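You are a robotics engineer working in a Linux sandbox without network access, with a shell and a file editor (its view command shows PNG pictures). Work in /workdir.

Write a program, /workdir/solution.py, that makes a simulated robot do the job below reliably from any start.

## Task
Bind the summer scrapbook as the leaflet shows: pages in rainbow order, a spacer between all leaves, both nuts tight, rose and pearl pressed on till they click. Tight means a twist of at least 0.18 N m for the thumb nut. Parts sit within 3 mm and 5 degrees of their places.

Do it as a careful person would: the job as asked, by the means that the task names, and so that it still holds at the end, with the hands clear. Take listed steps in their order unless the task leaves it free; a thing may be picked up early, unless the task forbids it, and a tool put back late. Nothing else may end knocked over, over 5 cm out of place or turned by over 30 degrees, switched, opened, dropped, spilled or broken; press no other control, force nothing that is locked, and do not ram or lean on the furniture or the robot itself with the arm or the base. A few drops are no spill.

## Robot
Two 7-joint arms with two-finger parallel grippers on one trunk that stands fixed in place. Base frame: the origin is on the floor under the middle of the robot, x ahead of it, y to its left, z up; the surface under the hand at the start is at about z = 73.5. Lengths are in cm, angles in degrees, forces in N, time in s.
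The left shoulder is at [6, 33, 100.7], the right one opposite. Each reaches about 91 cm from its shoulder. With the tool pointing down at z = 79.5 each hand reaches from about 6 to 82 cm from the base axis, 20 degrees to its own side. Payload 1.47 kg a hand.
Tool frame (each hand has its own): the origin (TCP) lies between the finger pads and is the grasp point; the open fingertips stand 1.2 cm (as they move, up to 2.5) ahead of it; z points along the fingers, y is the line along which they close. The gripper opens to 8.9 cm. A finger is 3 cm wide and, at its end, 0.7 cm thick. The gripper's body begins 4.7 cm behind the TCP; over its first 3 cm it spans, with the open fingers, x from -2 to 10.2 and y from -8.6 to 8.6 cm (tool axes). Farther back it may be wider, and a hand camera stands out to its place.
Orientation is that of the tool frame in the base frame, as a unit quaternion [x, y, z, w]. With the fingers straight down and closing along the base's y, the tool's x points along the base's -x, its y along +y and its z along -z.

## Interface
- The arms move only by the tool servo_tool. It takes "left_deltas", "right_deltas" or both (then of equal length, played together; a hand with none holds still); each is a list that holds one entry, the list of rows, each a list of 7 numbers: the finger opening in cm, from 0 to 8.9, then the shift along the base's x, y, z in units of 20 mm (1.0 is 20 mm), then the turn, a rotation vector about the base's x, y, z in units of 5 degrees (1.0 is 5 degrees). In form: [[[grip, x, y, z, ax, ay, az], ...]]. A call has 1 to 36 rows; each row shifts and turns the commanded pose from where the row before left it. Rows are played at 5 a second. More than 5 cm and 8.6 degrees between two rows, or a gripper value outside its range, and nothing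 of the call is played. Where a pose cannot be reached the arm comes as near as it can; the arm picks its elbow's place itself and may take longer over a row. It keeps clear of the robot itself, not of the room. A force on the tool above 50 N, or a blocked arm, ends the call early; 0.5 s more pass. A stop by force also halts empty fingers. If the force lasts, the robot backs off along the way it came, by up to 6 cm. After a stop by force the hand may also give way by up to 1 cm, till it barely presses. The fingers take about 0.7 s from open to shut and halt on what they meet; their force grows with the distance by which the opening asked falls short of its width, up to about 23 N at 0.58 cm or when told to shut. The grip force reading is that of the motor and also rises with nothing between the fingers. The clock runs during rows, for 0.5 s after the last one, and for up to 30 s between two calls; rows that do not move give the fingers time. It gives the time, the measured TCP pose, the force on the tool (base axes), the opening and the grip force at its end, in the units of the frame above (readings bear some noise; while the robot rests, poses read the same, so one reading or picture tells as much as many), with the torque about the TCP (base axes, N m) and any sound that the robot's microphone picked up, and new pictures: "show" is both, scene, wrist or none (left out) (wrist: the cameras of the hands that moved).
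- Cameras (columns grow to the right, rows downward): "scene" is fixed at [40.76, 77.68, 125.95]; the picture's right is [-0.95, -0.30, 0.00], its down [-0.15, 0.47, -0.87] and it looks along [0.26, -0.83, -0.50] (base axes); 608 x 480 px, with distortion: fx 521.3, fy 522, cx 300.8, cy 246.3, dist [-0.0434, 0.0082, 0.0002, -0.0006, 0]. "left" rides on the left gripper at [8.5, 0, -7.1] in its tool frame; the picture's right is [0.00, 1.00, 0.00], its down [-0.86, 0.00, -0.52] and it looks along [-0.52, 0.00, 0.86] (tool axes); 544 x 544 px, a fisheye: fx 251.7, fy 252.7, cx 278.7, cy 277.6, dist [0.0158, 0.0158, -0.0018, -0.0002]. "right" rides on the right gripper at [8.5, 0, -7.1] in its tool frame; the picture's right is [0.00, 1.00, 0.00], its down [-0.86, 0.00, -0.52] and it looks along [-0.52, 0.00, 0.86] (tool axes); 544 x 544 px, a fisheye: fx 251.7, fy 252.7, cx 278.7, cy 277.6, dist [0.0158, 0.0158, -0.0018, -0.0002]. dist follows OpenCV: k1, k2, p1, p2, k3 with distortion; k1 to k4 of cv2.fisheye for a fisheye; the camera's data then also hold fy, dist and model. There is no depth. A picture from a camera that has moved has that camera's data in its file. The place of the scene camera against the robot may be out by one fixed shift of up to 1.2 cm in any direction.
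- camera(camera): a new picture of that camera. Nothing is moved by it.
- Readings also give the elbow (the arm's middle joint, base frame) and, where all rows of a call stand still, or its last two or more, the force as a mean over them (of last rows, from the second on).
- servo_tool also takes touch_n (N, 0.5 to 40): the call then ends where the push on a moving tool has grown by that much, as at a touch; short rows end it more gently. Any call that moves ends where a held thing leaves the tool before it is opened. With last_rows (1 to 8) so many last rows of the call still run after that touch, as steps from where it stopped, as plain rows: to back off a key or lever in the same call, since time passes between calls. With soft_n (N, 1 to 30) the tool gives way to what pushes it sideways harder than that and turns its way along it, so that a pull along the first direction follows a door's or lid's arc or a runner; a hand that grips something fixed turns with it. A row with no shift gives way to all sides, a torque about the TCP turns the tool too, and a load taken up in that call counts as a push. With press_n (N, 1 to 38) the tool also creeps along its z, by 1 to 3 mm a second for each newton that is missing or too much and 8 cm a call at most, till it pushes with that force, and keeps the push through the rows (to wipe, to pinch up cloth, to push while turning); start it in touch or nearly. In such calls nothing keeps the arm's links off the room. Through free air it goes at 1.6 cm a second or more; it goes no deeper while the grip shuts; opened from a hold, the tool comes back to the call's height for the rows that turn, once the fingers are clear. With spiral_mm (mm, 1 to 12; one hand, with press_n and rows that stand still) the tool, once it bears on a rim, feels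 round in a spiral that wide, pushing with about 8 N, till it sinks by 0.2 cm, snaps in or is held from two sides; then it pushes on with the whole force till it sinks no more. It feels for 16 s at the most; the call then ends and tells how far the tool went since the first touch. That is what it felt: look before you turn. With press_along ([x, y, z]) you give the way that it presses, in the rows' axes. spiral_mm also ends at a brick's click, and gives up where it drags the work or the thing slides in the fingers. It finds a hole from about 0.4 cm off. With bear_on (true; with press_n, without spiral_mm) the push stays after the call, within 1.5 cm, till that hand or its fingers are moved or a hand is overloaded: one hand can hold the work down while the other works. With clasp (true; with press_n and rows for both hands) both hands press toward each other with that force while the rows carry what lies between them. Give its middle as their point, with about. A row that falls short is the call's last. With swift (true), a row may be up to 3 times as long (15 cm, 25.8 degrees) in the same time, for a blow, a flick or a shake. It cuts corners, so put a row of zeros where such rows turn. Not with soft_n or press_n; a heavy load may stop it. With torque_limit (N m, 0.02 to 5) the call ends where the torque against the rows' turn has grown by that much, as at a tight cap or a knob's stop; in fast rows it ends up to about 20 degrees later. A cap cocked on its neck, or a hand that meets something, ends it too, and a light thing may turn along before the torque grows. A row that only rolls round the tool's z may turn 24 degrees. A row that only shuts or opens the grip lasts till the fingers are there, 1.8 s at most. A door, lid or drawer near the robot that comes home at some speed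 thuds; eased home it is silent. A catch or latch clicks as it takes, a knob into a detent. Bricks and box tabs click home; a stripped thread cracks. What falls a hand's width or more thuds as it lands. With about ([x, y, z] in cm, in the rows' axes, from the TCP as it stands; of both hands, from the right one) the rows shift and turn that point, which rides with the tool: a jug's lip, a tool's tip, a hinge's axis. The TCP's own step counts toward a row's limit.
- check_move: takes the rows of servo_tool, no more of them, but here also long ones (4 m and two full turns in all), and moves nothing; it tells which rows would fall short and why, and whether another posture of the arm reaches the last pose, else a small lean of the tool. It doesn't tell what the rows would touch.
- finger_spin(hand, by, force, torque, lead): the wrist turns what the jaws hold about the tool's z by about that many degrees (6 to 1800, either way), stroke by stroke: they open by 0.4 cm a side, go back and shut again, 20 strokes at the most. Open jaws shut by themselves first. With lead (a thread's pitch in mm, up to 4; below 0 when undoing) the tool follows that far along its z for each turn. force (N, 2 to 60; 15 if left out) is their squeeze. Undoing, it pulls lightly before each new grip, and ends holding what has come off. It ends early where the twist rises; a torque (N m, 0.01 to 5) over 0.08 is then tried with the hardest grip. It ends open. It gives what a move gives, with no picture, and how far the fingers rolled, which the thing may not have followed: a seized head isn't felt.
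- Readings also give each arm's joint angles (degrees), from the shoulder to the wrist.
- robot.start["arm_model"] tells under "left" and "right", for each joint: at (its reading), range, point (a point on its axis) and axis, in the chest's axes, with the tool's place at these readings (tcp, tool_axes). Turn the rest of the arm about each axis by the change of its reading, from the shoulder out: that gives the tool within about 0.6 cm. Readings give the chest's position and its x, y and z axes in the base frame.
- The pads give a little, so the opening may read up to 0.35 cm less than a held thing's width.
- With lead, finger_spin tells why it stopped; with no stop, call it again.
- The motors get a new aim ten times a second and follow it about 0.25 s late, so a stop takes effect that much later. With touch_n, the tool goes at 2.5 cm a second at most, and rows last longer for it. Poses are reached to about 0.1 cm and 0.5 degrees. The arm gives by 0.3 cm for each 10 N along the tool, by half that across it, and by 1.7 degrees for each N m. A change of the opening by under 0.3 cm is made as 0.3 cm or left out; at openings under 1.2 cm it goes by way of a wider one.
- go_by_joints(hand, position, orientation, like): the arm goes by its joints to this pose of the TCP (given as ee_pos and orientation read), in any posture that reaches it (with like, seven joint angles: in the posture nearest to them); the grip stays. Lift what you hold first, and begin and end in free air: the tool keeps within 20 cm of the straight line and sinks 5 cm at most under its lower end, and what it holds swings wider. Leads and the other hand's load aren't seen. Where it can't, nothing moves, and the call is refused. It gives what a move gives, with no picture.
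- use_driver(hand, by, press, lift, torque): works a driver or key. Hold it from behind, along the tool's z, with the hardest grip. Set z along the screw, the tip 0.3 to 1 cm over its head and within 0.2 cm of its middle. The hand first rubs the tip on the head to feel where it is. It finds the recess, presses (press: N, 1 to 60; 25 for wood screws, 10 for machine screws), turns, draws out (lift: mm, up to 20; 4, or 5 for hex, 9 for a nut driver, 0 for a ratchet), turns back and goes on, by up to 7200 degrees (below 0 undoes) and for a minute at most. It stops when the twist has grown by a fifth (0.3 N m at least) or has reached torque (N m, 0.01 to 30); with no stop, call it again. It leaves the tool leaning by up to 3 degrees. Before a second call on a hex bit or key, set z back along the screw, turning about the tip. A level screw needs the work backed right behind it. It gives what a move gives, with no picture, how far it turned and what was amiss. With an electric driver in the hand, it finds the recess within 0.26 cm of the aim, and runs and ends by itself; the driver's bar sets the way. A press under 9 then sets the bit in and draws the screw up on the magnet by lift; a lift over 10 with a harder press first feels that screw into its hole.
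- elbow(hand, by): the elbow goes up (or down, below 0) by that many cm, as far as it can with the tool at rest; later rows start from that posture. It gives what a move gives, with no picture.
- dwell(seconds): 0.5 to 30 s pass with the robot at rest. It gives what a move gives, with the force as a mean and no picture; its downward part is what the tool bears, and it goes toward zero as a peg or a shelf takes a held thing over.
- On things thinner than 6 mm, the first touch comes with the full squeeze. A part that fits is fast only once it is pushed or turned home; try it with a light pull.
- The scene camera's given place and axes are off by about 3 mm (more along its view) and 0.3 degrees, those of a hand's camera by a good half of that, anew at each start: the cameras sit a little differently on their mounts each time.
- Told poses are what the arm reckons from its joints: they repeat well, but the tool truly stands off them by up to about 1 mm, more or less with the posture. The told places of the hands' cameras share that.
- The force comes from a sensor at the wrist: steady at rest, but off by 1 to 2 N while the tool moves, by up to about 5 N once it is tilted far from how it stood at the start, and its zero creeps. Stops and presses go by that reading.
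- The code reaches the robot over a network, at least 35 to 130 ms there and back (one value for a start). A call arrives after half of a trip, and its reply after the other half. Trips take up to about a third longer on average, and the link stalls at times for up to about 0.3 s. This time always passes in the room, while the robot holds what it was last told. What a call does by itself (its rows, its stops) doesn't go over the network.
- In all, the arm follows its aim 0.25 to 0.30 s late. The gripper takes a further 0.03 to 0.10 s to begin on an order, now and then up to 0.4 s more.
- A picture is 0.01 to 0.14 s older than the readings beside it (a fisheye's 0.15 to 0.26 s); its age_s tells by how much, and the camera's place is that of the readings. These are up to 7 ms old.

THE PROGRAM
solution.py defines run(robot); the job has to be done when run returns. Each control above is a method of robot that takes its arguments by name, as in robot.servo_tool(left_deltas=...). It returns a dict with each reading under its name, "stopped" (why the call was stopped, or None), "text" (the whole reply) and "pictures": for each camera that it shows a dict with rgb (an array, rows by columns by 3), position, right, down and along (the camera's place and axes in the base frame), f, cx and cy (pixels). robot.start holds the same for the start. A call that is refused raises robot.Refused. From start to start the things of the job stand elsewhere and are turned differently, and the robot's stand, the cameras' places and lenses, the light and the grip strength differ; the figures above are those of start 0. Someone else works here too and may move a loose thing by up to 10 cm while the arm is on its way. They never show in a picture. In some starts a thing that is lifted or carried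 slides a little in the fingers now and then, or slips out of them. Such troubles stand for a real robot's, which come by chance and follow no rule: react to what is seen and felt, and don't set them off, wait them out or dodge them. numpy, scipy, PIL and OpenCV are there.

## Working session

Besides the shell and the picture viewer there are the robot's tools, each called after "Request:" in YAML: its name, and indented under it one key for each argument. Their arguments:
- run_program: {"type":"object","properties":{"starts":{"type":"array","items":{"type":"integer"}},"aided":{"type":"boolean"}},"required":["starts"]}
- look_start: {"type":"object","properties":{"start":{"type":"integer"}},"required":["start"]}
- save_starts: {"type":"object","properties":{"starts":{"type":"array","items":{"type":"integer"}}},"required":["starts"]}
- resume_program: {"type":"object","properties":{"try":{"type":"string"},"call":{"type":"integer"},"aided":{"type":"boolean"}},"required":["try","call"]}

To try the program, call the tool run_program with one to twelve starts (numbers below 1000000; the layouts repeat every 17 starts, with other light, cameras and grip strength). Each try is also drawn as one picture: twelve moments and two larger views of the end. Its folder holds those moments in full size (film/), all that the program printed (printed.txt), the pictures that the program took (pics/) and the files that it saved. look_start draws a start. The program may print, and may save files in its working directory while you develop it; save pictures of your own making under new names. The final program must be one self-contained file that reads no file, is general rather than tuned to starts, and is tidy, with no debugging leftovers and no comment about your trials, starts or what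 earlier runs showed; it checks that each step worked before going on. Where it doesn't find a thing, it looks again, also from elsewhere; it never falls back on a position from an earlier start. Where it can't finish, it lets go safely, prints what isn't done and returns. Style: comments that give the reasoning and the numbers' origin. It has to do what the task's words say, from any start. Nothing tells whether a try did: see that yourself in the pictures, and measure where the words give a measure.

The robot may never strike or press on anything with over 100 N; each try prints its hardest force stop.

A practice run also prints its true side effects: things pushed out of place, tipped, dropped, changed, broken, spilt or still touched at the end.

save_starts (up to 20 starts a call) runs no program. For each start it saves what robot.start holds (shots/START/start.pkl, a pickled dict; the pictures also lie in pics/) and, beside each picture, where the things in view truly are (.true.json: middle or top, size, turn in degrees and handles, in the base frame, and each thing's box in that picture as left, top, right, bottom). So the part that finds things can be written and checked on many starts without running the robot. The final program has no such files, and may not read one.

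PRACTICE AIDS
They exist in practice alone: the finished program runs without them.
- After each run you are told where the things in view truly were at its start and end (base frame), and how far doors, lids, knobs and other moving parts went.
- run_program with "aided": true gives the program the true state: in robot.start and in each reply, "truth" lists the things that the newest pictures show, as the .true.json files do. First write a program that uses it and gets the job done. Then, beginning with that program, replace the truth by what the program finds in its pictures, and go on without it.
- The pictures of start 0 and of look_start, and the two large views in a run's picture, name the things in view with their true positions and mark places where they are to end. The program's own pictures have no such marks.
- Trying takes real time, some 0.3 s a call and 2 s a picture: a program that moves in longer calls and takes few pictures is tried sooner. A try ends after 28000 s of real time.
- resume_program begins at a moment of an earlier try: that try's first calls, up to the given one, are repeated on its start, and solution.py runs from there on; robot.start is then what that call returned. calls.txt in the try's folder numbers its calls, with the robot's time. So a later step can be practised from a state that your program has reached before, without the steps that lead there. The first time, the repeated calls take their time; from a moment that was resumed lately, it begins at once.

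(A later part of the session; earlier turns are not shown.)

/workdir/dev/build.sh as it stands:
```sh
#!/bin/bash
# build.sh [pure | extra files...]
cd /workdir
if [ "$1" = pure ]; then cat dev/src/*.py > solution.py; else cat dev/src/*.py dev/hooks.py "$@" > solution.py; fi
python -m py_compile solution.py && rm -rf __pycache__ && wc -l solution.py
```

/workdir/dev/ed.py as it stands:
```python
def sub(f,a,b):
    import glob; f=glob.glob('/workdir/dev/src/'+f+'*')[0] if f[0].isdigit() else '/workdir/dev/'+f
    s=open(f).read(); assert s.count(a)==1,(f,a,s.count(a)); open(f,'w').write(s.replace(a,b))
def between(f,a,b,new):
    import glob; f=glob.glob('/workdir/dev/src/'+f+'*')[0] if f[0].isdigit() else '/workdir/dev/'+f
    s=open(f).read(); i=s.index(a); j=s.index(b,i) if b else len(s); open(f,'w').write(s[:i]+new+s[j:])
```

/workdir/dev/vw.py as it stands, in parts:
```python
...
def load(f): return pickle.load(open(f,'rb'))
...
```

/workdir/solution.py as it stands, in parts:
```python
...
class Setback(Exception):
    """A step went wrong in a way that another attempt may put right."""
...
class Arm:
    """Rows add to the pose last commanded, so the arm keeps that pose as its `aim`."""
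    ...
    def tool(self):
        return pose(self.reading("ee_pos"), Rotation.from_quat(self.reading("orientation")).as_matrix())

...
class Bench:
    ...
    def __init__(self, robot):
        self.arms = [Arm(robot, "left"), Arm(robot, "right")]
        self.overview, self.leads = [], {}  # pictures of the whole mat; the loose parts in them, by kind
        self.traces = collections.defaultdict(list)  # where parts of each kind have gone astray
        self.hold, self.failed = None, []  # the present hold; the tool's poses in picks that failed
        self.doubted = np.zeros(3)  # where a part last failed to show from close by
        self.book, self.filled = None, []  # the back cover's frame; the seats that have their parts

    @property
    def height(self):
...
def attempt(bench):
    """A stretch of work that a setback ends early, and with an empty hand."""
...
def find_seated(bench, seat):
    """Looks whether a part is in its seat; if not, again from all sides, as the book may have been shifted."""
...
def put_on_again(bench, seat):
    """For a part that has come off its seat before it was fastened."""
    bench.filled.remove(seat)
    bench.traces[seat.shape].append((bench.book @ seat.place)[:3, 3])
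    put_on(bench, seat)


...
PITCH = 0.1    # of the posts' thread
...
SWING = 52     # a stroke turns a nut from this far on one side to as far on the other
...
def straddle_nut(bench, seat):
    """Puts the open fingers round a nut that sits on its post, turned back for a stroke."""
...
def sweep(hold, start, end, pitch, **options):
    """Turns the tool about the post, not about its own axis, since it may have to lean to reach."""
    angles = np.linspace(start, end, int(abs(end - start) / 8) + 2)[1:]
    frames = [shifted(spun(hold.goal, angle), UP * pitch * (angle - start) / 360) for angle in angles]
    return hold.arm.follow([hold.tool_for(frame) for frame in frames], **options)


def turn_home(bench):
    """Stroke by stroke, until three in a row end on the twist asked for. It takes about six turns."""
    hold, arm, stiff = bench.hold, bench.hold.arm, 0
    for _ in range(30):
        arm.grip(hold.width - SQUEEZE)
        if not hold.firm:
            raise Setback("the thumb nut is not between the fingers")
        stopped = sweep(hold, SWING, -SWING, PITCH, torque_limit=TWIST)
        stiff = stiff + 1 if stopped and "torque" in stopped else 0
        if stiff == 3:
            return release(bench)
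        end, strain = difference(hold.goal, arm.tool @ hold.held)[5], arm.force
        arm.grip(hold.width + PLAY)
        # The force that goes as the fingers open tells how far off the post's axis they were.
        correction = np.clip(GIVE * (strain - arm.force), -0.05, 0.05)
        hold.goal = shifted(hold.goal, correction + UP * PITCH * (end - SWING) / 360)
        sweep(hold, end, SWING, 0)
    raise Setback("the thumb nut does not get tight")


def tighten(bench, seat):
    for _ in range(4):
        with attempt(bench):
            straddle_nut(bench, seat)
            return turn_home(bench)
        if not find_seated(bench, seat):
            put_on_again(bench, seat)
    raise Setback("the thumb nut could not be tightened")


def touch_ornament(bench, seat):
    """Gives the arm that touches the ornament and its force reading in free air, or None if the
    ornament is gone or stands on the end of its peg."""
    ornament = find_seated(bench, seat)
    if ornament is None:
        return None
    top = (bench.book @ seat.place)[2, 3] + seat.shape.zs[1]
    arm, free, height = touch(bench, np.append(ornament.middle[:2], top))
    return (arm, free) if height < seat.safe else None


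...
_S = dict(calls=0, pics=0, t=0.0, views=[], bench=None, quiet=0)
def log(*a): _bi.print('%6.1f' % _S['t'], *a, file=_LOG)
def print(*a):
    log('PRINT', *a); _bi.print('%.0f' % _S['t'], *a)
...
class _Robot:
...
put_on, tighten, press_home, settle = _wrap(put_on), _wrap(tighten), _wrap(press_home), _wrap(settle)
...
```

```bash
cd /workdir/dev; python - <<'EOF'
from ed import *
sub('75','def turn_home(bench):','def turn_home(bench, seat):')
sub('75','''        sweep(hold, end, SWING, 0)
''','''        bench.turns[seat] += (SWING - end) / 360
        sweep(hold, end, SWING, 0)
''')
between('75','def tighten(','def touch_ornament','''def tighten(bench, seat):
    for _ in range(4):
        with attempt(bench):
            straddle_nut(bench, seat)
            turn_home(bench, seat)
            break
        if not find_seated(bench, seat):
            put_on_again(bench, seat)
    else:
        raise Setback("the thumb nut could not be tightened")
    # It clamps the book only if its turns have brought it down to the bar, give or take 2 mm.
    if seat.place[2, 3] - PITCH * bench.turns[seat] > bench.height + 0.2:
        raise Setback("the thumb nut has jammed on its way down")


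''')
sub('50','''        self.book, self.filled = None, []  # the back cover's frame; the seats that have their parts
''','''        self.book, self.filled = None, []  # the back cover's frame; the seats that have their parts
        self.turns = collections.Counter()  # how far the nut in each seat has been turned
''')
EOF
cat > x13.py <<'EOF'

# stress: injected drops
_P={'spacer':0.075,'binding bar':0.2,'thumb nut':0.2,'rose':0.2,'pearl':0.2}
_follow0=Arm.follow
def follow(s,poses,**o):
    b=_S['bench']; h=b.hold
    if 'rng' not in _S: _S['rng']=np.random.default_rng(int(abs(sum(s.robot.start['left_ee_pos'])+3*sum(s.robot.start['right_ee_pos']))*100)+int(np.asarray(s.robot.start['pictures']['scene']['rgb']).sum())%1000); _S['drops']=collections.Counter()
    rng=_S['rng']; ks=[k for k,p in enumerate(poses[:-1]) if p[2,3]>84]
    if h and h.arm is s and h.rest is not None and h.firm and not o and len(poses)>3 and ks and _S['drops'][h.shape.name]<2 and rng.random()<_P.get(h.shape.name,0.04)*(1 if poses[-1][2,3]>86.5 else 0.3):
        k=rng.choice(ks); op=s.opening
        _follow0(s,poses[:k+1]); s.opening=min(h.width+1.5,8.9); _follow0(s,poses[k+1:k+2]); s.opening=op; _follow0(s,[s.aim]*2)
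        _S['drops'][h.shape.name]+=1; log('INJECT',h.shape.name,s.tool[:3,3]); return 'the held thing left the tool (injected)'
    return _follow0(s,poses,**o)
Arm.follow=follow
_ga=_Robot.__getattr__
def _ga2(s,name):
    f=_ga(s,name)
    if name!='camera': return f
    def w(**k):
        r=f(**k); _pk.dump(r.get('truth'),open('t%03d.pkl'%_S['pics'],'wb')); return r
    return w
_Robot.__getattr__=_ga2
EOF
./build.sh dev/x13.py; python - <<'EOF'
import pickle
s=pickle.load(open('/workdir/shots/16/start.pkl','rb')); print(list(s['pictures']))
EOF
python -m pyflakes ../solution.py 2>&1 | head -5; cp -r src src_bak5; df -h /workdir | tail -1
```

```text
1917 solution.py
['scene', 'right', 'left']
python3.13: No module named pyflakes
/dev/vda        252G  6.1G   76G   8% /
```

Request:
run_program:
  starts: [100,101,102,103,104,105,106,107,108,109,110,112]
  aided: true

```text
start 100: the program ran to its end; ended at 1827 s after 945 calls; force stops 0; side effects: none; picture: runs/043_start100/film.png
truly, at the start (base frame, cm): spacer strip middle [67.5, 29.1, 75.5], turned -90.0 degrees; scrapbook page middle [53.5, 23.6, 75.7], turned -90.0 degrees; spacer strip middle [67.5, 25.5, 75.5], turned -90.0 degrees; scrapbook page middle [53.5, -25.4, 75.7], turned -90.0 degrees; spacer strip middle [67.5, 21.9, 75.5], turned -90.0 degrees; scrapbook page middle [53.5, 7.6, 75.7], turned -90.0 degrees; spacer strip middle [67.5, 18.3, 75.5], turned -90.0 degrees; scrapbook page middle [53.5, -41.4, 75.7], turned -90.0 degrees; spacer strip middle [67.5, -38.9, 75.5], turned -90.0 degrees; scrapbook page middle [53.0, -8.9, 75.7], turned -90.0 degrees; spacer strip middle [67.5, -42.5, 75.5], turned -90.0 degrees; scrapbook page middle [66.3, 7.6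, 75.7], turned -90.0 degrees; spacer strip middle [67.5, -46.1, 75.5], turned -90.0 degrees; scrapbook front cover middle [66.3, -25.0, 75.9], turned -90.0 degrees; binding bar middle [67.5, -35.3, 75.4], turned -90.0 degrees; thumb nut middle [76.5, 21.5, 75.1], turned -90.0 degrees
truly, at the end (base frame, cm): spacer strip middle [66.4, -2.9, 75.1], turned -90.0 degrees; scrapbook page middle [66.4, -8.8, 75.8], turned -90.0 degrees; spacer strip middle [66.4, -2.9, 75.9], turned -90.0 degrees; scrapbook page middle [66.3, -8.8, 76.6], turned -90.0 degrees; spacer strip middle [66.3, -2.9, 76.6], turned -90.0 degrees; scrapbook page middle [66.3, -8.8, 77.4], turned -90.0 degrees; spacer strip middle [66.4, -2.9, 77.4], turned -90.0 degrees; scrapbook page middle [66.4, -8.8, 78.2], turned -90.0 degrees; spacer strip middle [66.4, -3.0, 78.2], turned -90.0 degrees; scrapbook page middle [66.3, -8.8, 79.0], turned -90.0 degrees; spacer strip middle [66.3, -3.0, 79.0], turned -90.0 degrees; scrapbook page middle [66.3, -8.8, 79.9], turned -90.0 degrees; spacer strip middle [66.3, -3.0, 79.7], turned -90.0 degrees; scrapbook front cover middle [66.4, -8.3, 80.9], turned -90.0 degrees; binding bar middle [66.3, -2.8, 80.6], turned -90.0 degrees; thumb nut middle [69.4, -2.9, 81.5], turned 134.0 degrees
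263 the right hand did not arrive: stopped in row 7 (right hand): the held thing left the tool; the commanded pose is now the measured one
553 the right hand did not arrive: the held thing left the tool (injected)
579 the right hand did not arrive: stopped in row 6 (right hand): the held thing left the tool; the commanded pose is now the measured one
1262 the thumb nut does not get tight
1661 the right hand did not arrive: the held thing left the tool (injected)
1756 the right hand did not arrive: the held thing left the tool (injected)
1827 The scrapbook is bound.

start 101: the program ran to its end; ended at 1551 s after 791 calls; force stops 0; side effects: none; picture: runs/043_start101/film.png
truly, at the start (base frame, cm): spacer strip middle [72.5, 29.1, 75.5], turned -90.0 degrees; scrapbook page middle [58.5, 23.6, 75.7], turned -90.0 degrees; spacer strip middle [72.5, 25.5, 75.5], turned -90.0 degrees; scrapbook page middle [58.5, -25.4, 75.7], turned -90.0 degrees; spacer strip middle [72.5, 21.9, 75.5], turned -90.0 degrees; scrapbook page middle [58.5, 7.6, 75.7], turned -90.0 degrees; spacer strip middle [72.5, 18.3, 75.5], turned -90.0 degrees; scrapbook page middle [58.5, -41.4, 75.7], turned -90.0 degrees; spacer strip middle [72.5, -38.9, 75.5], turned -90.0 degrees; scrapbook page middle [58.0, -8.9, 75.7], turned -90.0 degrees; spacer strip middle [72.5, -42.5, 75.5], turned -90.0 degrees; scrapbook page middle [71.3, 7.6, 75.7], turned -90.0 degrees; spacer strip middle [72.5, -46.1, 75.5], turned -90.0 degrees; scrapbook front cover middle [71.3, -25.0, 75.9], turned -90.0 degrees; binding bar middle [72.5, -35.3, 75.4], turned -90.0 degrees; thumb nut middle [81.5, 21.5, 75.1], turned -90.0 degrees
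truly, at the end (base frame, cm): scrapbook page middle [71.5, -8.8, 75.8], turned -90.0 degrees; scrapbook page middle [71.5, -8.8, 76.6], turned -90.0 degrees; scrapbook page middle [71.4, -8.8, 77.4], turned -90.0 degrees; scrapbook page middle [71.4, -8.8, 78.2], turned -90.0 degrees; scrapbook page middle [71.4, -8.8, 79.0], turned -90.0 degrees; scrapbook page middle [71.4, -8.8, 79.9], turned -90.0 degrees; scrapbook front cover middle [71.4, -8.3, 80.9], turned -90.0 degrees; binding bar middle [71.3, -2.9, 80.6], turned -90.0 degrees; thumb nut middle [74.4, -2.9, 81.5], turned -149.0 degrees; thumb nut middle [68.4, -2.9, 81.5], turned -164.0 degrees; rose stud middle [68.6, -7.9, 81.4], turned 111.0 degrees; pearl stud middle [68.6, -12.3, 81.6], turned 117.0 degrees; blue shorts middle [69.7, 53.4, 76.7], its own corners (two of the hem, then the upper outer ends) [[65.2, 54.8, 73.6], [66.5, 42.1, 73.6], [77.4, 41.7, 74.1], [79.8, 54.7, 73.8]], the middle of its top edge [72.3, 45.7, 73.6], 19% lying open
384 the left hand did not arrive: the held thing left the tool (injected)
748 the right hand did not arrive: the held thing left the tool (injected)
775 the right hand did not arrive: the held thing left the tool (injected)
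841 the right hand did not arrive: it fell short
1551 The scrapbook is bound.

start 102: the program ran to its end; ended at 2058 s after 1056 calls; force stops 0; side effects: none; picture: runs/043_start102/film.png
truly, at the start (base frame, cm): spacer strip middle [67.5, 34.1, 75.5], turned -90.0 degrees; scrapbook page middle [53.5, 28.6, 75.7], turned -90.0 degrees; spacer strip middle [67.5, 30.5, 75.5], turned -90.0 degrees; scrapbook page middle [53.5, -20.4, 75.7], turned -90.0 degrees; spacer strip middle [67.5, 26.9, 75.5], turned -90.0 degrees; scrapbook page middle [53.5, 12.6, 75.7], turned -90.0 degrees; spacer strip middle [67.5, 23.3, 75.5], turned -90.0 degrees; scrapbook page middle [53.5, -36.4, 75.7], turned -90.0 degrees; spacer strip middle [67.5, -33.9, 75.5], turned -90.0 degrees; scrapbook page middle [53.0, -3.9, 75.7], turned -90.0 degrees; spacer strip middle [67.5, -37.5, 75.5], turned -90.0 degrees; scrapbook page middle [66.3, 12.6, 75.7], turned -90.0 degrees; spacer strip middle [67.5, -41.1, 75.5], turned -90.0 degrees; scrapbook front cover middle [71.4, -19.0, 75.8], turned 1.0 degrees; binding bar middle [67.5, -30.3, 75.4], turned -90.0 degrees; thumb nut middle [76.5, 26.5, 75.1], turned -90.0 degrees
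truly, at the end (base frame, cm): scrapbook page middle [66.3, -3.8, 75.8], turned -90.0 degrees; scrapbook page middle [66.3, -3.8, 76.6], turned -90.0 degrees; scrapbook page middle [66.3, -3.8, 77.4], turned -90.0 degrees; scrapbook page middle [66.4, -3.8, 78.2], turned -90.0 degrees; scrapbook page middle [66.4, -3.9, 79.0], turned -90.0 degrees; scrapbook page middle [66.3, -3.8, 79.9], turned -90.0 degrees; scrapbook front cover middle [66.3, -3.3, 80.9], turned -90.0 degrees; binding bar middle [66.3, 2.1, 80.6], turned -90.0 degrees; thumb nut middle [63.4, 2.1, 81.5], turned 91.0 degrees; thumb nut middle [69.4, 2.1, 81.5], turned -159.0 degrees; rose stud middle [63.5, -2.9, 81.4], turned -58.0 degrees; pearl stud middle [63.5, -7.3, 81.6], turned 130.0 degrees; blue shorts middle [64.7, 58.4, 76.7], its own corners (two of the hem, then the upper outer ends) [[60.2, 59.8, 73.6], [61.5, 47.1, 73.6], [72.4, 46.7, 74.1], [74.8, 59.7, 73.8]], the middle of its top edge [67.3, 50.7, 73.6], 19% lying open
153 the left hand did not arrive: stopped in row 6 (left hand): the held thing left the tool; the commanded pose is now the measured one
252 the left hand did not arrive: the held thing left the tool (injected)
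772 the right hand did not arrive: stopped in row 6 (right hand): the held thing left the tool; the commanded pose is now the measured one
806 the right hand did not arrive: the held thing left the tool (injected)
958 the thumb nut has moved
1378 the thumb nut does not get tight
1822 the thumb nut does not get tight
1914 the right hand did not arrive: the held thing left the tool (injected)
1944 the rose has moved
2058 The scrapbook is bound.

start 103: the program ran to its end; ended at 1851 s after 1000 calls; force stops 0; side effects: none; picture: runs/043_start103/film.png
truly, at the start (base frame, cm): spacer strip middle [67.5, 39.1, 75.5], turned -90.0 degrees; scrapbook page middle [53.5, 33.6, 75.7], turned -90.0 degrees; spacer strip middle [67.5, 35.5, 75.5], turned -90.0 degrees; scrapbook page middle [53.5, -15.4, 75.7], turned -90.0 degrees; spacer strip middle [67.5, 31.9, 75.5], turned -90.0 degrees; scrapbook page middle [53.5, 17.6, 75.7], turned -90.0 degrees; spacer strip middle [67.5, 28.3, 75.5], turned -90.0 degrees; scrapbook page middle [53.5, -31.4, 75.7], turned -90.0 degrees; spacer strip middle [67.5, -28.9, 75.5], turned -90.0 degrees; scrapbook page middle [53.0, 1.1, 75.7], turned -90.0 degrees; spacer strip middle [67.5, -32.5, 75.5], turned -90.0 degrees; scrapbook page middle [66.3, 17.6, 75.7], turned -90.0 degrees; spacer strip middle [67.5, -36.1, 75.5], turned -90.0 degrees; scrapbook front cover middle [66.3, -15.0, 75.9], turned -90.0 degrees; binding bar middle [67.5, -25.3, 75.4], turned -90.0 degrees; thumb nut middle [75.2, 33.0, 75.1], turned 68.0 degrees
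truly, at the end (base frame, cm): scrapbook page middle [66.3, 1.1, 75.8], turned -90.0 degrees; scrapbook page middle [66.3, 1.0, 76.6], turned -90.0 degrees; scrapbook page middle [66.3, 1.1, 77.4], turned -90.0 degrees; scrapbook page middle [66.3, 1.1, 78.2], turned -90.0 degrees; scrapbook page middle [66.3, 1.0, 79.0], turned -90.0 degrees; scrapbook page middle [66.3, 1.1, 79.9], turned -90.0 degrees; scrapbook front cover middle [66.3, 1.6, 80.9], turned -90.0 degrees; binding bar middle [66.2, 7.1, 80.6], turned 90.0 degrees; thumb nut middle [69.3, 7.0, 81.5], turned 1.0 degrees; thumb nut middle [63.3, 7.0, 81.5], turned -38.0 degrees; rose stud middle [63.5, 2.0, 81.4], turned -156.0 degrees; pearl stud middle [63.5, -2.4, 81.6], turned -87.0 degrees; blue shorts middle [64.7, 63.4, 76.7], its own corners (two of the hem, then the upper outer ends) [[60.2, 64.8, 73.6], [61.5, 52.1, 73.6], [72.4, 51.7, 74.1], [74.8, 64.7, 73.8]], the middle of its top edge [67.3, 55.7, 73.6], 19% lying open
184 the left hand did not arrive: the held thing left the tool (injected)
228 the left hand did not arrive: the held thing left the tool (injected)
444 the right hand did not arrive: stopped in row 7 (right hand): the held thing left the tool; the commanded pose is now the measured one
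656 the left hand did not arrive: the held thing left the tool (injected)
795 the right hand did not arrive: the held thing left the tool (injected)
954 the left hand did not arrive: the held thing left the tool (injected)
1571 the right hand did not arrive: the held thing left the tool (injected)
1617 the rose has moved
1699 the right hand did not arrive: the held thing left the tool (injected)
1851 The scrapbook is bound.

start 104: the program ran to its end; ended at 2710 s after 1471 calls; force stops 0; side effects: al rose on the floor; picture: runs/043_start104/film.png
truly, at the start (base frame, cm): spacer strip middle [67.5, 29.1, 75.5], turned -90.0 degrees; scrapbook page middle [53.5, 23.6, 75.7], turned -90.0 degrees; spacer strip middle [67.5, 25.5, 75.5], turned -90.0 degrees; scrapbook page middle [53.5, -25.4, 75.7], turned -90.0 degrees; spacer strip middle [67.5, 21.9, 75.5], turned -90.0 degrees; scrapbook page middle [53.5, 7.6, 75.7], turned -90.0 degrees; spacer strip middle [67.5, 18.3, 75.5], turned -90.0 degrees; scrapbook page middle [53.5, -41.4, 75.7], turned -90.0 degrees; spacer strip middle [67.5, -38.9, 75.5], turned -90.0 degrees; scrapbook page middle [53.0, -8.9, 75.7], turned -90.0 degrees; spacer strip middle [67.5, -42.5, 75.5], turned -90.0 degrees; scrapbook page middle [66.3, 7.6, 75.7], turned -90.0 degrees; spacer strip middle [67.5, -46.1, 75.5], turned -90.0 degrees; scrapbook front cover middle [71.2, -28.9, 75.8], turned -3.0 degrees; binding bar middle [67.5, -35.3, 75.4], turned -90.0 degrees; thumb nut middle [76.5, 21.5, 75.1], turned -90.0 degrees
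truly, at the end (base frame, cm): spacer strip middle [66.3, -3.0, 75.1], turned -90.0 degrees; scrapbook page middle [66.3, -8.9, 75.8], turned -90.0 degrees; spacer strip middle [66.3, -3.0, 76.6], turned -89.0 degrees; scrapbook page middle [66.3, -8.9, 76.6], turned -89.0 degrees; spacer strip middle [66.3, -3.0, 77.4], turned -89.0 degrees; scrapbook page middle [66.3, -8.9, 77.4], turned -89.0 degrees; spacer strip middle [66.3, -3.0, 75.9], turned -90.0 degrees; scrapbook page middle [66.3, -8.9, 78.2], turned -89.0 degrees; spacer strip middle [66.3, -3.0, 78.2], turned -90.0 degrees; scrapbook page middle [66.3, -8.9, 79.0], turned -90.0 degrees; spacer strip middle [66.3, -3.0, 79.0], turned -90.0 degrees; scrapbook page middle [66.3, -8.9, 79.9], turned -90.0 degrees; spacer strip middle [66.3, -3.0, 79.7], turned -90.0 degrees; scrapbook front cover middle [66.3, -8.4, 80.9], turned -90.0 degrees; binding bar middle [66.2, -2.9, 80.6], turned -90.0 degrees; thumb nut middle [69.3, -3.0, 81.5], turned 119.0 degrees
112 the left hand did not arrive: the held thing left the tool (injected)
414 the right hand did not arrive: the held thing left the tool (injected)
459 the right hand did not arrive: the held thing left the tool (injected)
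564 the left hand did not arrive: the held thing left the tool (injected)
1134 the front cover slipped out of the fingers
1261 the right hand did not arrive: the held thing left the tool (injected)
1396 the right hand did not arrive: the held thing left the tool (injected)
1428 the fingers do not get down beside the binding bar
1447 the fingers do not get down beside the binding bar
1670 the left hand did not arrive: the held thing left the tool (injected)
1726 the left hand did not arrive: the held thing left the tool (injected)
2507 the right hand did not arrive: it fell short
2706 no loose rose is to be seen
2710 Not done: put on the rose, press home the rose, put on the pearl, press home the pearl.

start 105: the program ran to its end; ended at 1214 s after 701 calls; force stops 0; side effects: none; picture: runs/043_start105/film.png
truly, at the start (base frame, cm): spacer strip middle [67.5, 29.1, 75.5], turned -90.0 degrees; scrapbook page middle [53.5, 23.6, 75.7], turned -90.0 degrees; spacer strip middle [67.5, 25.5, 75.5], turned -90.0 degrees; scrapbook page middle [53.5, -25.4, 75.7], turned -90.0 degrees; spacer strip middle [67.5, 21.9, 75.5], turned -90.0 degrees; scrapbook page middle [53.5, 7.6, 75.7], turned -90.0 degrees; spacer strip middle [67.5, 18.3, 75.5], turned -90.0 degrees; scrapbook page middle [53.5, -41.4, 75.7], turned -90.0 degrees; spacer strip middle [67.5, -38.9, 75.5], turned -90.0 degrees; scrapbook page middle [53.0, -8.9, 75.7], turned -90.0 degrees; spacer strip middle [67.5, -42.5, 75.5], turned -90.0 degrees; scrapbook page middle [66.3, 7.6, 75.7], turned -90.0 degrees; spacer strip middle [67.5, -46.1, 75.5], turned -90.0 degrees; scrapbook front cover middle [66.3, -25.0, 75.9], turned -90.0 degrees; binding bar middle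 [67.5, -35.3, 75.4], turned -90.0 degrees; thumb nut middle [76.5, 21.5, 75.1], turned -90.0 degrees
truly, at the end (base frame, cm): scrapbook page middle [66.3, -8.9, 75.8], turned -90.0 degrees; scrapbook page middle [66.3, -8.9, 76.6], turned -90.0 degrees; scrapbook page middle [66.3, -8.8, 77.4], turned -90.0 degrees; spacer strip middle [66.3, -3.0, 77.5], turned -90.0 degrees; scrapbook page middle [66.3, -8.8, 78.2], turned -90.0 degrees; scrapbook page middle [66.3, -8.8, 78.9], turned -90.0 degrees; scrapbook page middle [66.3, -8.8, 79.7], turned -90.0 degrees; scrapbook front cover middle [66.3, -8.4, 80.8], turned -90.0 degrees; binding bar middle [65.4, -29.7, 74.6], turned -90.0 degrees; thumb nut middle [76.5, 21.5, 75.1], turned -90.0 degrees; thumb nut middle [76.5, 16.5, 75.1], turned -90.0 degrees; rose stud middle [75.7, -19.6, 75.1], turned -38.0 degrees; pearl stud middle [65.3, -50.0, 75.1], turned -68.0 degrees; blue shorts middle [64.7, 53.4, 76.7], its own corners (two of the hem, then the upper outer ends) [[60.2, 54.8, 73.6], [61.5, 42.1, 73.6], [72.4, 41.7, 74.1], [74.8, 54.7, 73.8]], the middle of its top edge [67.3, 45.7, 73.6], 19% lying open
452 the right hand did not arrive: the held thing left the tool (injected)
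529 the right hand did not arrive: the held thing left the tool (injected)
797 the right hand did not arrive: stopped in row 5 (right hand): the held thing left the tool; the commanded pose is now the measured one
864 the right hand did not arrive: the held thing left the tool (injected)
897 the fingers do not get down beside the binding bar
917 the fingers do not get down beside the binding bar
938 the fingers do not get down beside the binding bar
986 the fingers do not get down beside the binding bar
1006 the fingers do not get down beside the binding bar
1054 the fingers do not get down beside the binding bar
1073 the fingers do not get down beside the binding bar
1121 the fingers do not get down beside the binding bar
1141 the fingers do not get down beside the binding bar
1190 the fingers do not get down beside the binding bar
1210 the fingers do not get down beside the binding bar
1210 the binding bar could not be put in its place
1214 Not done: put on the binding bar, settle the binding bar, put on the thumb nut, put on the thumb nut, tighten the thumb nut, tighten the thumb nut, put on the rose, press home the rose, put on the pearl, press home the pearl.

start 106: the program ran to its end; ended at 1857 s after 994 calls; force stops 0; side effects: none; picture: runs/043_start106/film.png
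truly, at the start (base frame, cm): spacer strip middle [67.5, 34.1, 75.5], turned -90.0 degrees; scrapbook page middle [53.5, 28.6, 75.7], turned -90.0 degrees; spacer strip middle [67.5, 30.5, 75.5], turned -90.0 degrees; scrapbook page middle [53.5, -20.4, 75.7], turned -90.0 degrees; spacer strip middle [67.5, 26.9, 75.5], turned -90.0 degrees; scrapbook page middle [53.5, 12.6, 75.7], turned -90.0 degrees; spacer strip middle [67.5, 23.3, 75.5], turned -90.0 degrees; scrapbook page middle [53.5, -36.4, 75.7], turned -90.0 degrees; spacer strip middle [67.5, -33.9, 75.5], turned -90.0 degrees; scrapbook page middle [53.0, -3.9, 75.7], turned -90.0 degrees; spacer strip middle [67.5, -37.5, 75.5], turned -90.0 degrees; scrapbook page middle [66.3, 12.6, 75.7], turned -90.0 degrees; spacer strip middle [67.5, -41.1, 75.5], turned -90.0 degrees; scrapbook front cover middle [66.3, -20.0, 75.9], turned -90.0 degrees; binding bar middle [67.5, -30.3, 75.4], turned -90.0 degrees; thumb nut middle [76.0, 27.4, 75.1], turned 61.0 degrees
truly, at the end (base frame, cm): scrapbook page middle [66.1, -4.0, 75.8], turned -90.0 degrees; spacer strip middle [66.1, 2.0, 75.9], turned -90.0 degrees; scrapbook page middle [66.1, -4.0, 76.6], turned -90.0 degrees; scrapbook page middle [66.1, -3.9, 77.4], turned -90.0 degrees; scrapbook page middle [66.1, -4.0, 78.2], turned -90.0 degrees; scrapbook page middle [66.0, -4.0, 79.0], turned -90.0 degrees; scrapbook page middle [66.0, -4.0, 79.9], turned -90.0 degrees; scrapbook front cover middle [66.0, -3.5, 80.9], turned -90.0 degrees; binding bar middle [66.0, 2.0, 80.6], turned -90.0 degrees; thumb nut middle [69.0, 1.9, 81.5], turned 56.0 degrees; thumb nut middle [63.0, 2.0, 81.5], turned -31.0 degrees; rose stud middle [63.2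, -3.1, 81.4], turned 169.0 degrees; pearl stud middle [63.2, -7.5, 81.6], turned 7.0 degrees; blue shorts middle [64.7, 58.4, 76.7], its own corners (two of the hem, then the upper outer ends) [[60.2, 59.8, 73.6], [61.5, 47.1, 73.6], [72.4, 46.7, 74.1], [74.8, 59.7, 73.8]], the middle of its top edge [67.3, 50.7, 73.6], 19% lying open
323 the right hand did not arrive: the held thing left the tool (injected)
418 the left hand did not arrive: the held thing left the tool (injected)
784 the right hand did not arrive: the held thing left the tool (injected)
812 the right hand did not arrive: the held thing left the tool (injected)
1456 the rose has moved
1495 the right hand did not arrive: the held thing left the tool (injected)
1564 the right hand did not arrive: the held thing left the tool (injected)
1661 the right hand did not arrive: the held thing left the tool (injected)
1696 the pearl has moved
1858 The scrapbook is bound.

start 107: the program ran to its end; ended at 1714 s after 857 calls; force stops 0; side effects: none; picture: runs/043_start107/film.png
truly, at the start (base frame, cm): spacer strip middle [67.5, 29.1, 75.5], turned -90.0 degrees; scrapbook page middle [53.5, 23.6, 75.7], turned -90.0 degrees; spacer strip middle [67.5, 25.5, 75.5], turned -90.0 degrees; scrapbook page middle [53.5, -25.4, 75.7], turned -90.0 degrees; spacer strip middle [67.5, 21.9, 75.5], turned -90.0 degrees; scrapbook page middle [53.5, 7.6, 75.7], turned -90.0 degrees; spacer strip middle [67.5, 18.3, 75.5], turned -90.0 degrees; scrapbook page middle [53.5, -41.4, 75.7], turned -90.0 degrees; spacer strip middle [67.5, -38.9, 75.5], turned -90.0 degrees; scrapbook page middle [53.0, -8.9, 75.7], turned -90.0 degrees; spacer strip middle [67.5, -42.5, 75.5], turned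 -90.0 degrees; scrapbook page middle [66.3, 7.6, 75.7], turned -90.0 degrees; spacer strip middle [67.5, -46.1, 75.5], turned -90.0 degrees; scrapbook front cover middle [69.7, -26.1, 75.9], turned 161.0 degrees; binding bar middle [67.5, -35.3, 75.4], turned -90.0 degrees; thumb nut middle [75.5, 20.5, 75.1], turned -22.0 degrees
truly, at the end (base frame, cm): scrapbook page middle [66.4, -8.9, 75.8], turned -90.0 degrees; scrapbook page middle [66.4, -8.9, 76.6], turned -90.0 degrees; scrapbook page middle [66.5, -8.9, 77.4], turned -90.0 degrees; scrapbook page middle [66.4, -8.9, 78.2], turned -90.0 degrees; scrapbook page middle [66.4, -8.8, 79.0], turned -90.0 degrees; scrapbook page middle [66.4, -8.8, 79.9], turned -90.0 degrees; scrapbook front cover middle [66.3, -8.4, 80.9], turned -90.0 degrees; binding bar middle [66.3, -2.9, 80.6], turned -90.0 degrees; thumb nut middle [63.4, -2.9, 81.5], turned -120.0 degrees; thumb nut middle [69.4, -2.9, 81.5], turned -126.0 degrees; rose stud middle [63.5, -8.0, 81.4], turned -29.0 degrees; pearl stud middle [63.6, -12.4, 81.6], turned -120.0 degrees; blue shorts middle [64.7, 53.4, 76.7], its own corners (two of the hem, then the upper outer ends) [[60.2, 54.8, 73.6], [61.5, 42.1, 73.6], [72.4, 41.7, 74.1], [74.8, 54.7, 73.8]], the middle of its top edge [67.3, 45.7, 73.6], 19% lying open
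259 the book is not where it was
688 the right hand did not arrive: the held thing left the tool (injected)
898 the thumb nut has moved
1619 the right hand did not arrive: the held thing left the tool (injected)
1649 the right hand did not arrive: the held thing left the tool (injected)
1714 The scrapbook is bound.

start 108: the program ran to its end; ended at 2021 s after 1075 calls; force stops 0; side effects: none; picture: runs/043_start108/film.png
truly, at the start (base frame, cm): spacer strip middle [67.5, 19.1, 75.5], turned -90.0 degrees; scrapbook page middle [53.5, 13.6, 75.7], turned -90.0 degrees; spacer strip middle [67.5, 15.5, 75.5], turned -90.0 degrees; scrapbook page middle [53.5, -35.4, 75.7], turned -90.0 degrees; spacer strip middle [67.5, 11.9, 75.5], turned -90.0 degrees; scrapbook page middle [53.5, -2.4, 75.7], turned -90.0 degrees; spacer strip middle [67.5, 8.3, 75.5], turned -90.0 degrees; scrapbook page middle [53.5, -51.4, 75.7], turned -90.0 degrees; spacer strip middle [67.5, -48.9, 75.5], turned -90.0 degrees; scrapbook page middle [53.0, -18.9, 75.7], turned -90.0 degrees; spacer strip middle [67.5, -52.5, 75.5], turned -90.0 degrees; scrapbook page middle [66.3, -2.4, 75.7], turned -90.0 degrees; spacer strip middle [67.5, -56.1, 75.5], turned -90.0 degrees; scrapbook front cover middle [66.3, -35.0, 75.9], turned -90.0 degrees; binding bar middle [67.5, -45.3, 75.4], turned -90.0 degrees; thumb nut middle [76.5, 11.5, 75.1], turned -90.0 degrees
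truly, at the end (base frame, cm): spacer strip middle [66.4, -12.9, 75.1], turned -90.0 degrees; scrapbook page middle [66.5, -18.8, 75.8], turned -90.0 degrees; spacer strip middle [66.4, -12.9, 75.9], turned -90.0 degrees; scrapbook page middle [66.5, -18.8, 76.6], turned -90.0 degrees; spacer strip middle [66.3, -12.9, 76.7], turned -90.0 degrees; scrapbook page middle [66.5, -18.8, 77.4], turned -90.0 degrees; spacer strip middle [66.4, -12.9, 77.4], turned -90.0 degrees; scrapbook page middle [66.4, -18.8, 78.2], turned -90.0 degrees; spacer strip middle [66.4, -13.0, 78.2], turned -90.0 degrees; scrapbook page middle [66.4, -18.8, 79.0], turned -90.0 degrees; spacer strip middle [66.3, -13.0, 79.0], turned -90.0 degrees; scrapbook page middle [66.4, -18.8, 79.9], turned -90.0 degrees; scrapbook front cover middle [66.3, -18.3, 80.9], turned -90.0 degrees; binding bar middle [66.3, -12.9, 80.6], turned -90.0 degrees; thumb nut middle [69.4, -12.9, 81.5], turned -149.0 degrees; thumb nut middle [63.4, -12.9, 81.5], turned -175.0 degrees
268 the right hand did not arrive: the held thing left the tool (injected)
299 the right hand did not arrive: the held thing left the tool (injected)
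367 the right hand did not arrive: the held thing left the tool (injected)
403 the fingers do not get down beside the spacer
1046 the left hand did not arrive: the held thing left the tool (injected)
1596 the right hand did not arrive: the held thing left the tool (injected)
1628 the right hand did not arrive: the held thing left the tool (injected)
1660 the rose has moved
1783 the right hand did not arrive: the held thing left the tool (injected)
2021 The scrapbook is bound.

start 109: the program ran to its end; ended at 1524 s after 767 calls; force stops 0; side effects: none; picture: runs/043_start109/film.png
truly, at the start (base frame, cm): spacer strip middle [67.5, 24.1, 75.5], turned -90.0 degrees; scrapbook page middle [53.5, 18.6, 75.7], turned -90.0 degrees; spacer strip middle [67.5, 20.5, 75.5], turned -90.0 degrees; scrapbook page middle [53.5, -30.4, 75.7], turned -90.0 degrees; spacer strip middle [67.5, 16.9, 75.5], turned -90.0 degrees; scrapbook page middle [53.5, 2.6, 75.7], turned -90.0 degrees; spacer strip middle [67.5, 13.3, 75.5], turned -90.0 degrees; scrapbook page middle [53.5, -46.4, 75.7], turned -90.0 degrees; spacer strip middle [67.5, -43.9, 75.5], turned -90.0 degrees; scrapbook page middle [53.0, -13.9, 75.7], turned -90.0 degrees; spacer strip middle [67.5, -47.5, 75.5], turned -90.0 degrees; scrapbook page middle [66.3, 2.6, 75.7], turned -90.0 degrees; spacer strip middle [67.5, -51.1, 75.5], turned -90.0 degrees; scrapbook front cover middle [66.3, -30.0, 75.9], turned -90.0 degrees; binding bar middle [67.5, -40.3, 75.4], turned -90.0 degrees; thumb nut middle [76.5, 16.5, 75.1], turned -90.0 degrees
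truly, at the end (base frame, cm): scrapbook page middle [66.4, -13.8, 75.8], turned -90.0 degrees; scrapbook page middle [66.5, -13.8, 76.6], turned -90.0 degrees; scrapbook page middle [66.5, -13.8, 77.4], turned -90.0 degrees; scrapbook page middle [66.5, -13.8, 78.2], turned -90.0 degrees; scrapbook page middle [66.4, -13.8, 79.0], turned -89.0 degrees; scrapbook page middle [66.4, -13.8, 79.9], turned -89.0 degrees; scrapbook front cover middle [66.3, -13.3, 80.9], turned -90.0 degrees; binding bar middle [66.4, -7.9, 80.6], turned -90.0 degrees; thumb nut middle [69.4, -7.9, 81.5], turned -162.0 degrees; thumb nut middle [63.4, -7.9, 81.5], turned -157.0 degrees; rose stud middle [63.5, -12.9, 81.4], turned 143.0 degrees; pearl stud middle [63.5, -17.3, 81.6], turned 48.0 degrees; blue shorts middle [64.7, 48.4, 76.7], its own corners (two of the hem, then the upper outer ends) [[60.2, 49.8, 73.6], [61.5, 37.1, 73.6], [72.4, 36.7, 74.1], [74.8, 49.7, 73.8]], the middle of its top edge [67.3, 40.7, 73.6], 19% lying open
661 the right hand did not arrive: the held thing left the tool (injected)
753 the right hand did not arrive: the held thing left the tool (injected)
1524 The scrapbook is bound.

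start 110: the program ran to its end; ended at 1631 s after 821 calls; force stops 0; side effects: none; picture: runs/043_start110/film.png
truly, at the start (base frame, cm): spacer strip middle [67.5, 29.1, 75.5], turned -90.0 degrees; scrapbook page middle [53.5, 23.6, 75.7], turned -90.0 degrees; spacer strip middle [67.5, 25.5, 75.5], turned -90.0 degrees; scrapbook page middle [53.5, -25.4, 75.7], turned -90.0 degrees; spacer strip middle [67.5, 21.9, 75.5], turned -90.0 degrees; scrapbook page middle [53.5, 7.6, 75.7], turned -90.0 degrees; spacer strip middle [67.5, 18.3, 75.5], turned -90.0 degrees; scrapbook page middle [53.5, -41.4, 75.7], turned -90.0 degrees; spacer strip middle [67.5, -38.9, 75.5], turned -90.0 degrees; scrapbook page middle [53.0, -8.9, 75.7], turned -90.0 degrees; spacer strip middle [67.5, -42.5, 75.5], turned -90.0 degrees; scrapbook page middle [66.3, 7.6, 75.7], turned -90.0 degrees; spacer strip middle [67.5, -46.1, 75.5], turned -90.0 degrees; scrapbook front cover middle [66.3, -25.0, 75.9], turned -90.0 degrees; binding bar middle [67.5, -35.3, 75.4], turned -90.0 degrees; thumb nut middle [76.5, 21.5, 75.1], turned -90.0 degrees
truly, at the end (base frame, cm): scrapbook page middle [66.5, -8.8, 75.8], turned -89.0 degrees; scrapbook page middle [66.4, -8.9, 76.6], turned -90.0 degrees; scrapbook page middle [66.3, -8.8, 77.4], turned -90.0 degrees; scrapbook page middle [66.4, -8.8, 78.2], turned -90.0 degrees; scrapbook page middle [66.4, -8.8, 79.0], turned -90.0 degrees; scrapbook page middle [66.4, -8.8, 79.9], turned -90.0 degrees; scrapbook front cover middle [66.4, -8.4, 80.9], turned -90.0 degrees; binding bar middle [66.3, -2.9, 80.6], turned -90.0 degrees; thumb nut middle [69.4, -2.9, 81.5], turned -171.0 degrees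; thumb nut middle [63.4, -2.9, 81.5], turned -104.0 degrees; rose stud middle [63.6, -7.9, 81.4], turned 20.0 degrees; pearl stud middle [63.6, -12.3, 81.6], turned 129.0 degrees; blue shorts middle [64.7, 53.4, 76.7], its own corners (two of the hem, then the upper outer ends) [[60.2, 54.8, 73.6], [61.5, 42.1, 73.6], [72.4, 41.7, 74.1], [74.8, 54.7, 73.8]], the middle of its top edge [67.3, 45.7, 73.6], 19% lying open
538 the right hand did not arrive: the held thing left the tool (injected)
573 the fingers do not get down beside the spacer
934 the left hand did not arrive: the held thing left the tool (injected)
1631 The scrapbook is bound.

start 112: the program ran to its end; ended at 1067 s after 566 calls; force stops 0; side effects: none; picture: runs/043_start112/film.png
truly, at the start (base frame, cm): spacer strip middle [72.5, 29.1, 75.5], turned -90.0 degrees; scrapbook page middle [58.5, 23.6, 75.7], turned -90.0 degrees; spacer strip middle [72.5, 25.5, 75.5], turned -90.0 degrees; scrapbook page middle [58.5, -25.4, 75.7], turned -90.0 degrees; spacer strip middle [72.5, 21.9, 75.5], turned -90.0 degrees; scrapbook page middle [58.5, 7.6, 75.7], turned -90.0 degrees; spacer strip middle [72.5, 18.3, 75.5], turned -90.0 degrees; scrapbook page middle [58.5, -41.4, 75.7], turned -90.0 degrees; spacer strip middle [72.5, -38.9, 75.5], turned -90.0 degrees; scrapbook page middle [58.0, -8.9, 75.7], turned -90.0 degrees; spacer strip middle [72.5, -42.5, 75.5], turned -90.0 degrees; scrapbook page middle [71.3, 7.6, 75.7], turned -90.0 degrees; spacer strip middle [72.5, -46.1, 75.5], turned -90.0 degrees; scrapbook front cover middle [71.3, -25.0, 75.9], turned -90.0 degrees; binding bar middle [72.5, -35.3, 75.4], turned -90.0 degrees; thumb nut middle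 [83.4, 20.9, 75.1], turned 59.0 degrees
truly, at the end (base frame, cm): scrapbook page middle [71.4, -9.0, 75.8], turned -90.0 degrees; scrapbook page middle [71.4, -8.9, 76.6], turned -90.0 degrees; scrapbook page middle [71.4, -9.0, 77.4], turned -90.0 degrees; scrapbook page middle [71.3, -9.0, 78.2], turned -90.0 degrees; scrapbook page middle [71.4, -9.0, 78.9], turned -90.0 degrees; scrapbook page middle [71.4, -9.0, 79.7], turned -90.0 degrees; scrapbook front cover middle [71.5, -8.5, 80.8], turned -89.0 degrees; binding bar middle [71.4, -3.0, 80.7], turned -89.0 degrees; thumb nut middle [83.4, 20.9, 75.1], turned 59.0 degrees; thumb nut middle [81.5, 16.5, 75.1], turned -90.0 degrees; rose stud middle [83.0, -22.6, 75.1], turned 118.0 degrees; pearl stud middle [82.6, -30.2, 75.1], turned 126.0 degrees; blue shorts middle [69.7, 53.4, 76.7], its own corners (two of the hem, then the upper outer ends) [[65.2, 54.8, 73.6], [66.5, 42.1, 73.6], [77.4, 41.7, 74.1], [79.8, 54.7, 73.8]], the middle of its top edge [72.3, 45.7, 73.6], 19% lying open
469 the right hand did not arrive: the held thing left the tool (injected)
698 the right hand did not arrive: the held thing left the tool (injected)
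813 the right hand did not arrive: the held thing left the tool (injected)
857 the right hand did not arrive: the held thing left the tool (injected)
948 the binding bar has moved
1015 the left hand did not arrive: it fell short
1029 the left hand did not arrive: it fell short
1040 the left hand did not arrive: it fell short
1051 the left hand did not arrive: it fell short
1062 the left hand did not arrive: it fell short
1062 the binding bar does not lie flat on the cover
1067 Not done: settle the binding bar, put on the thumb nut, put on the thumb nut, tighten the thumb nut, tighten the thumb nut, put on the rose, press home the rose, put on the pearl, press home the pearl.
```

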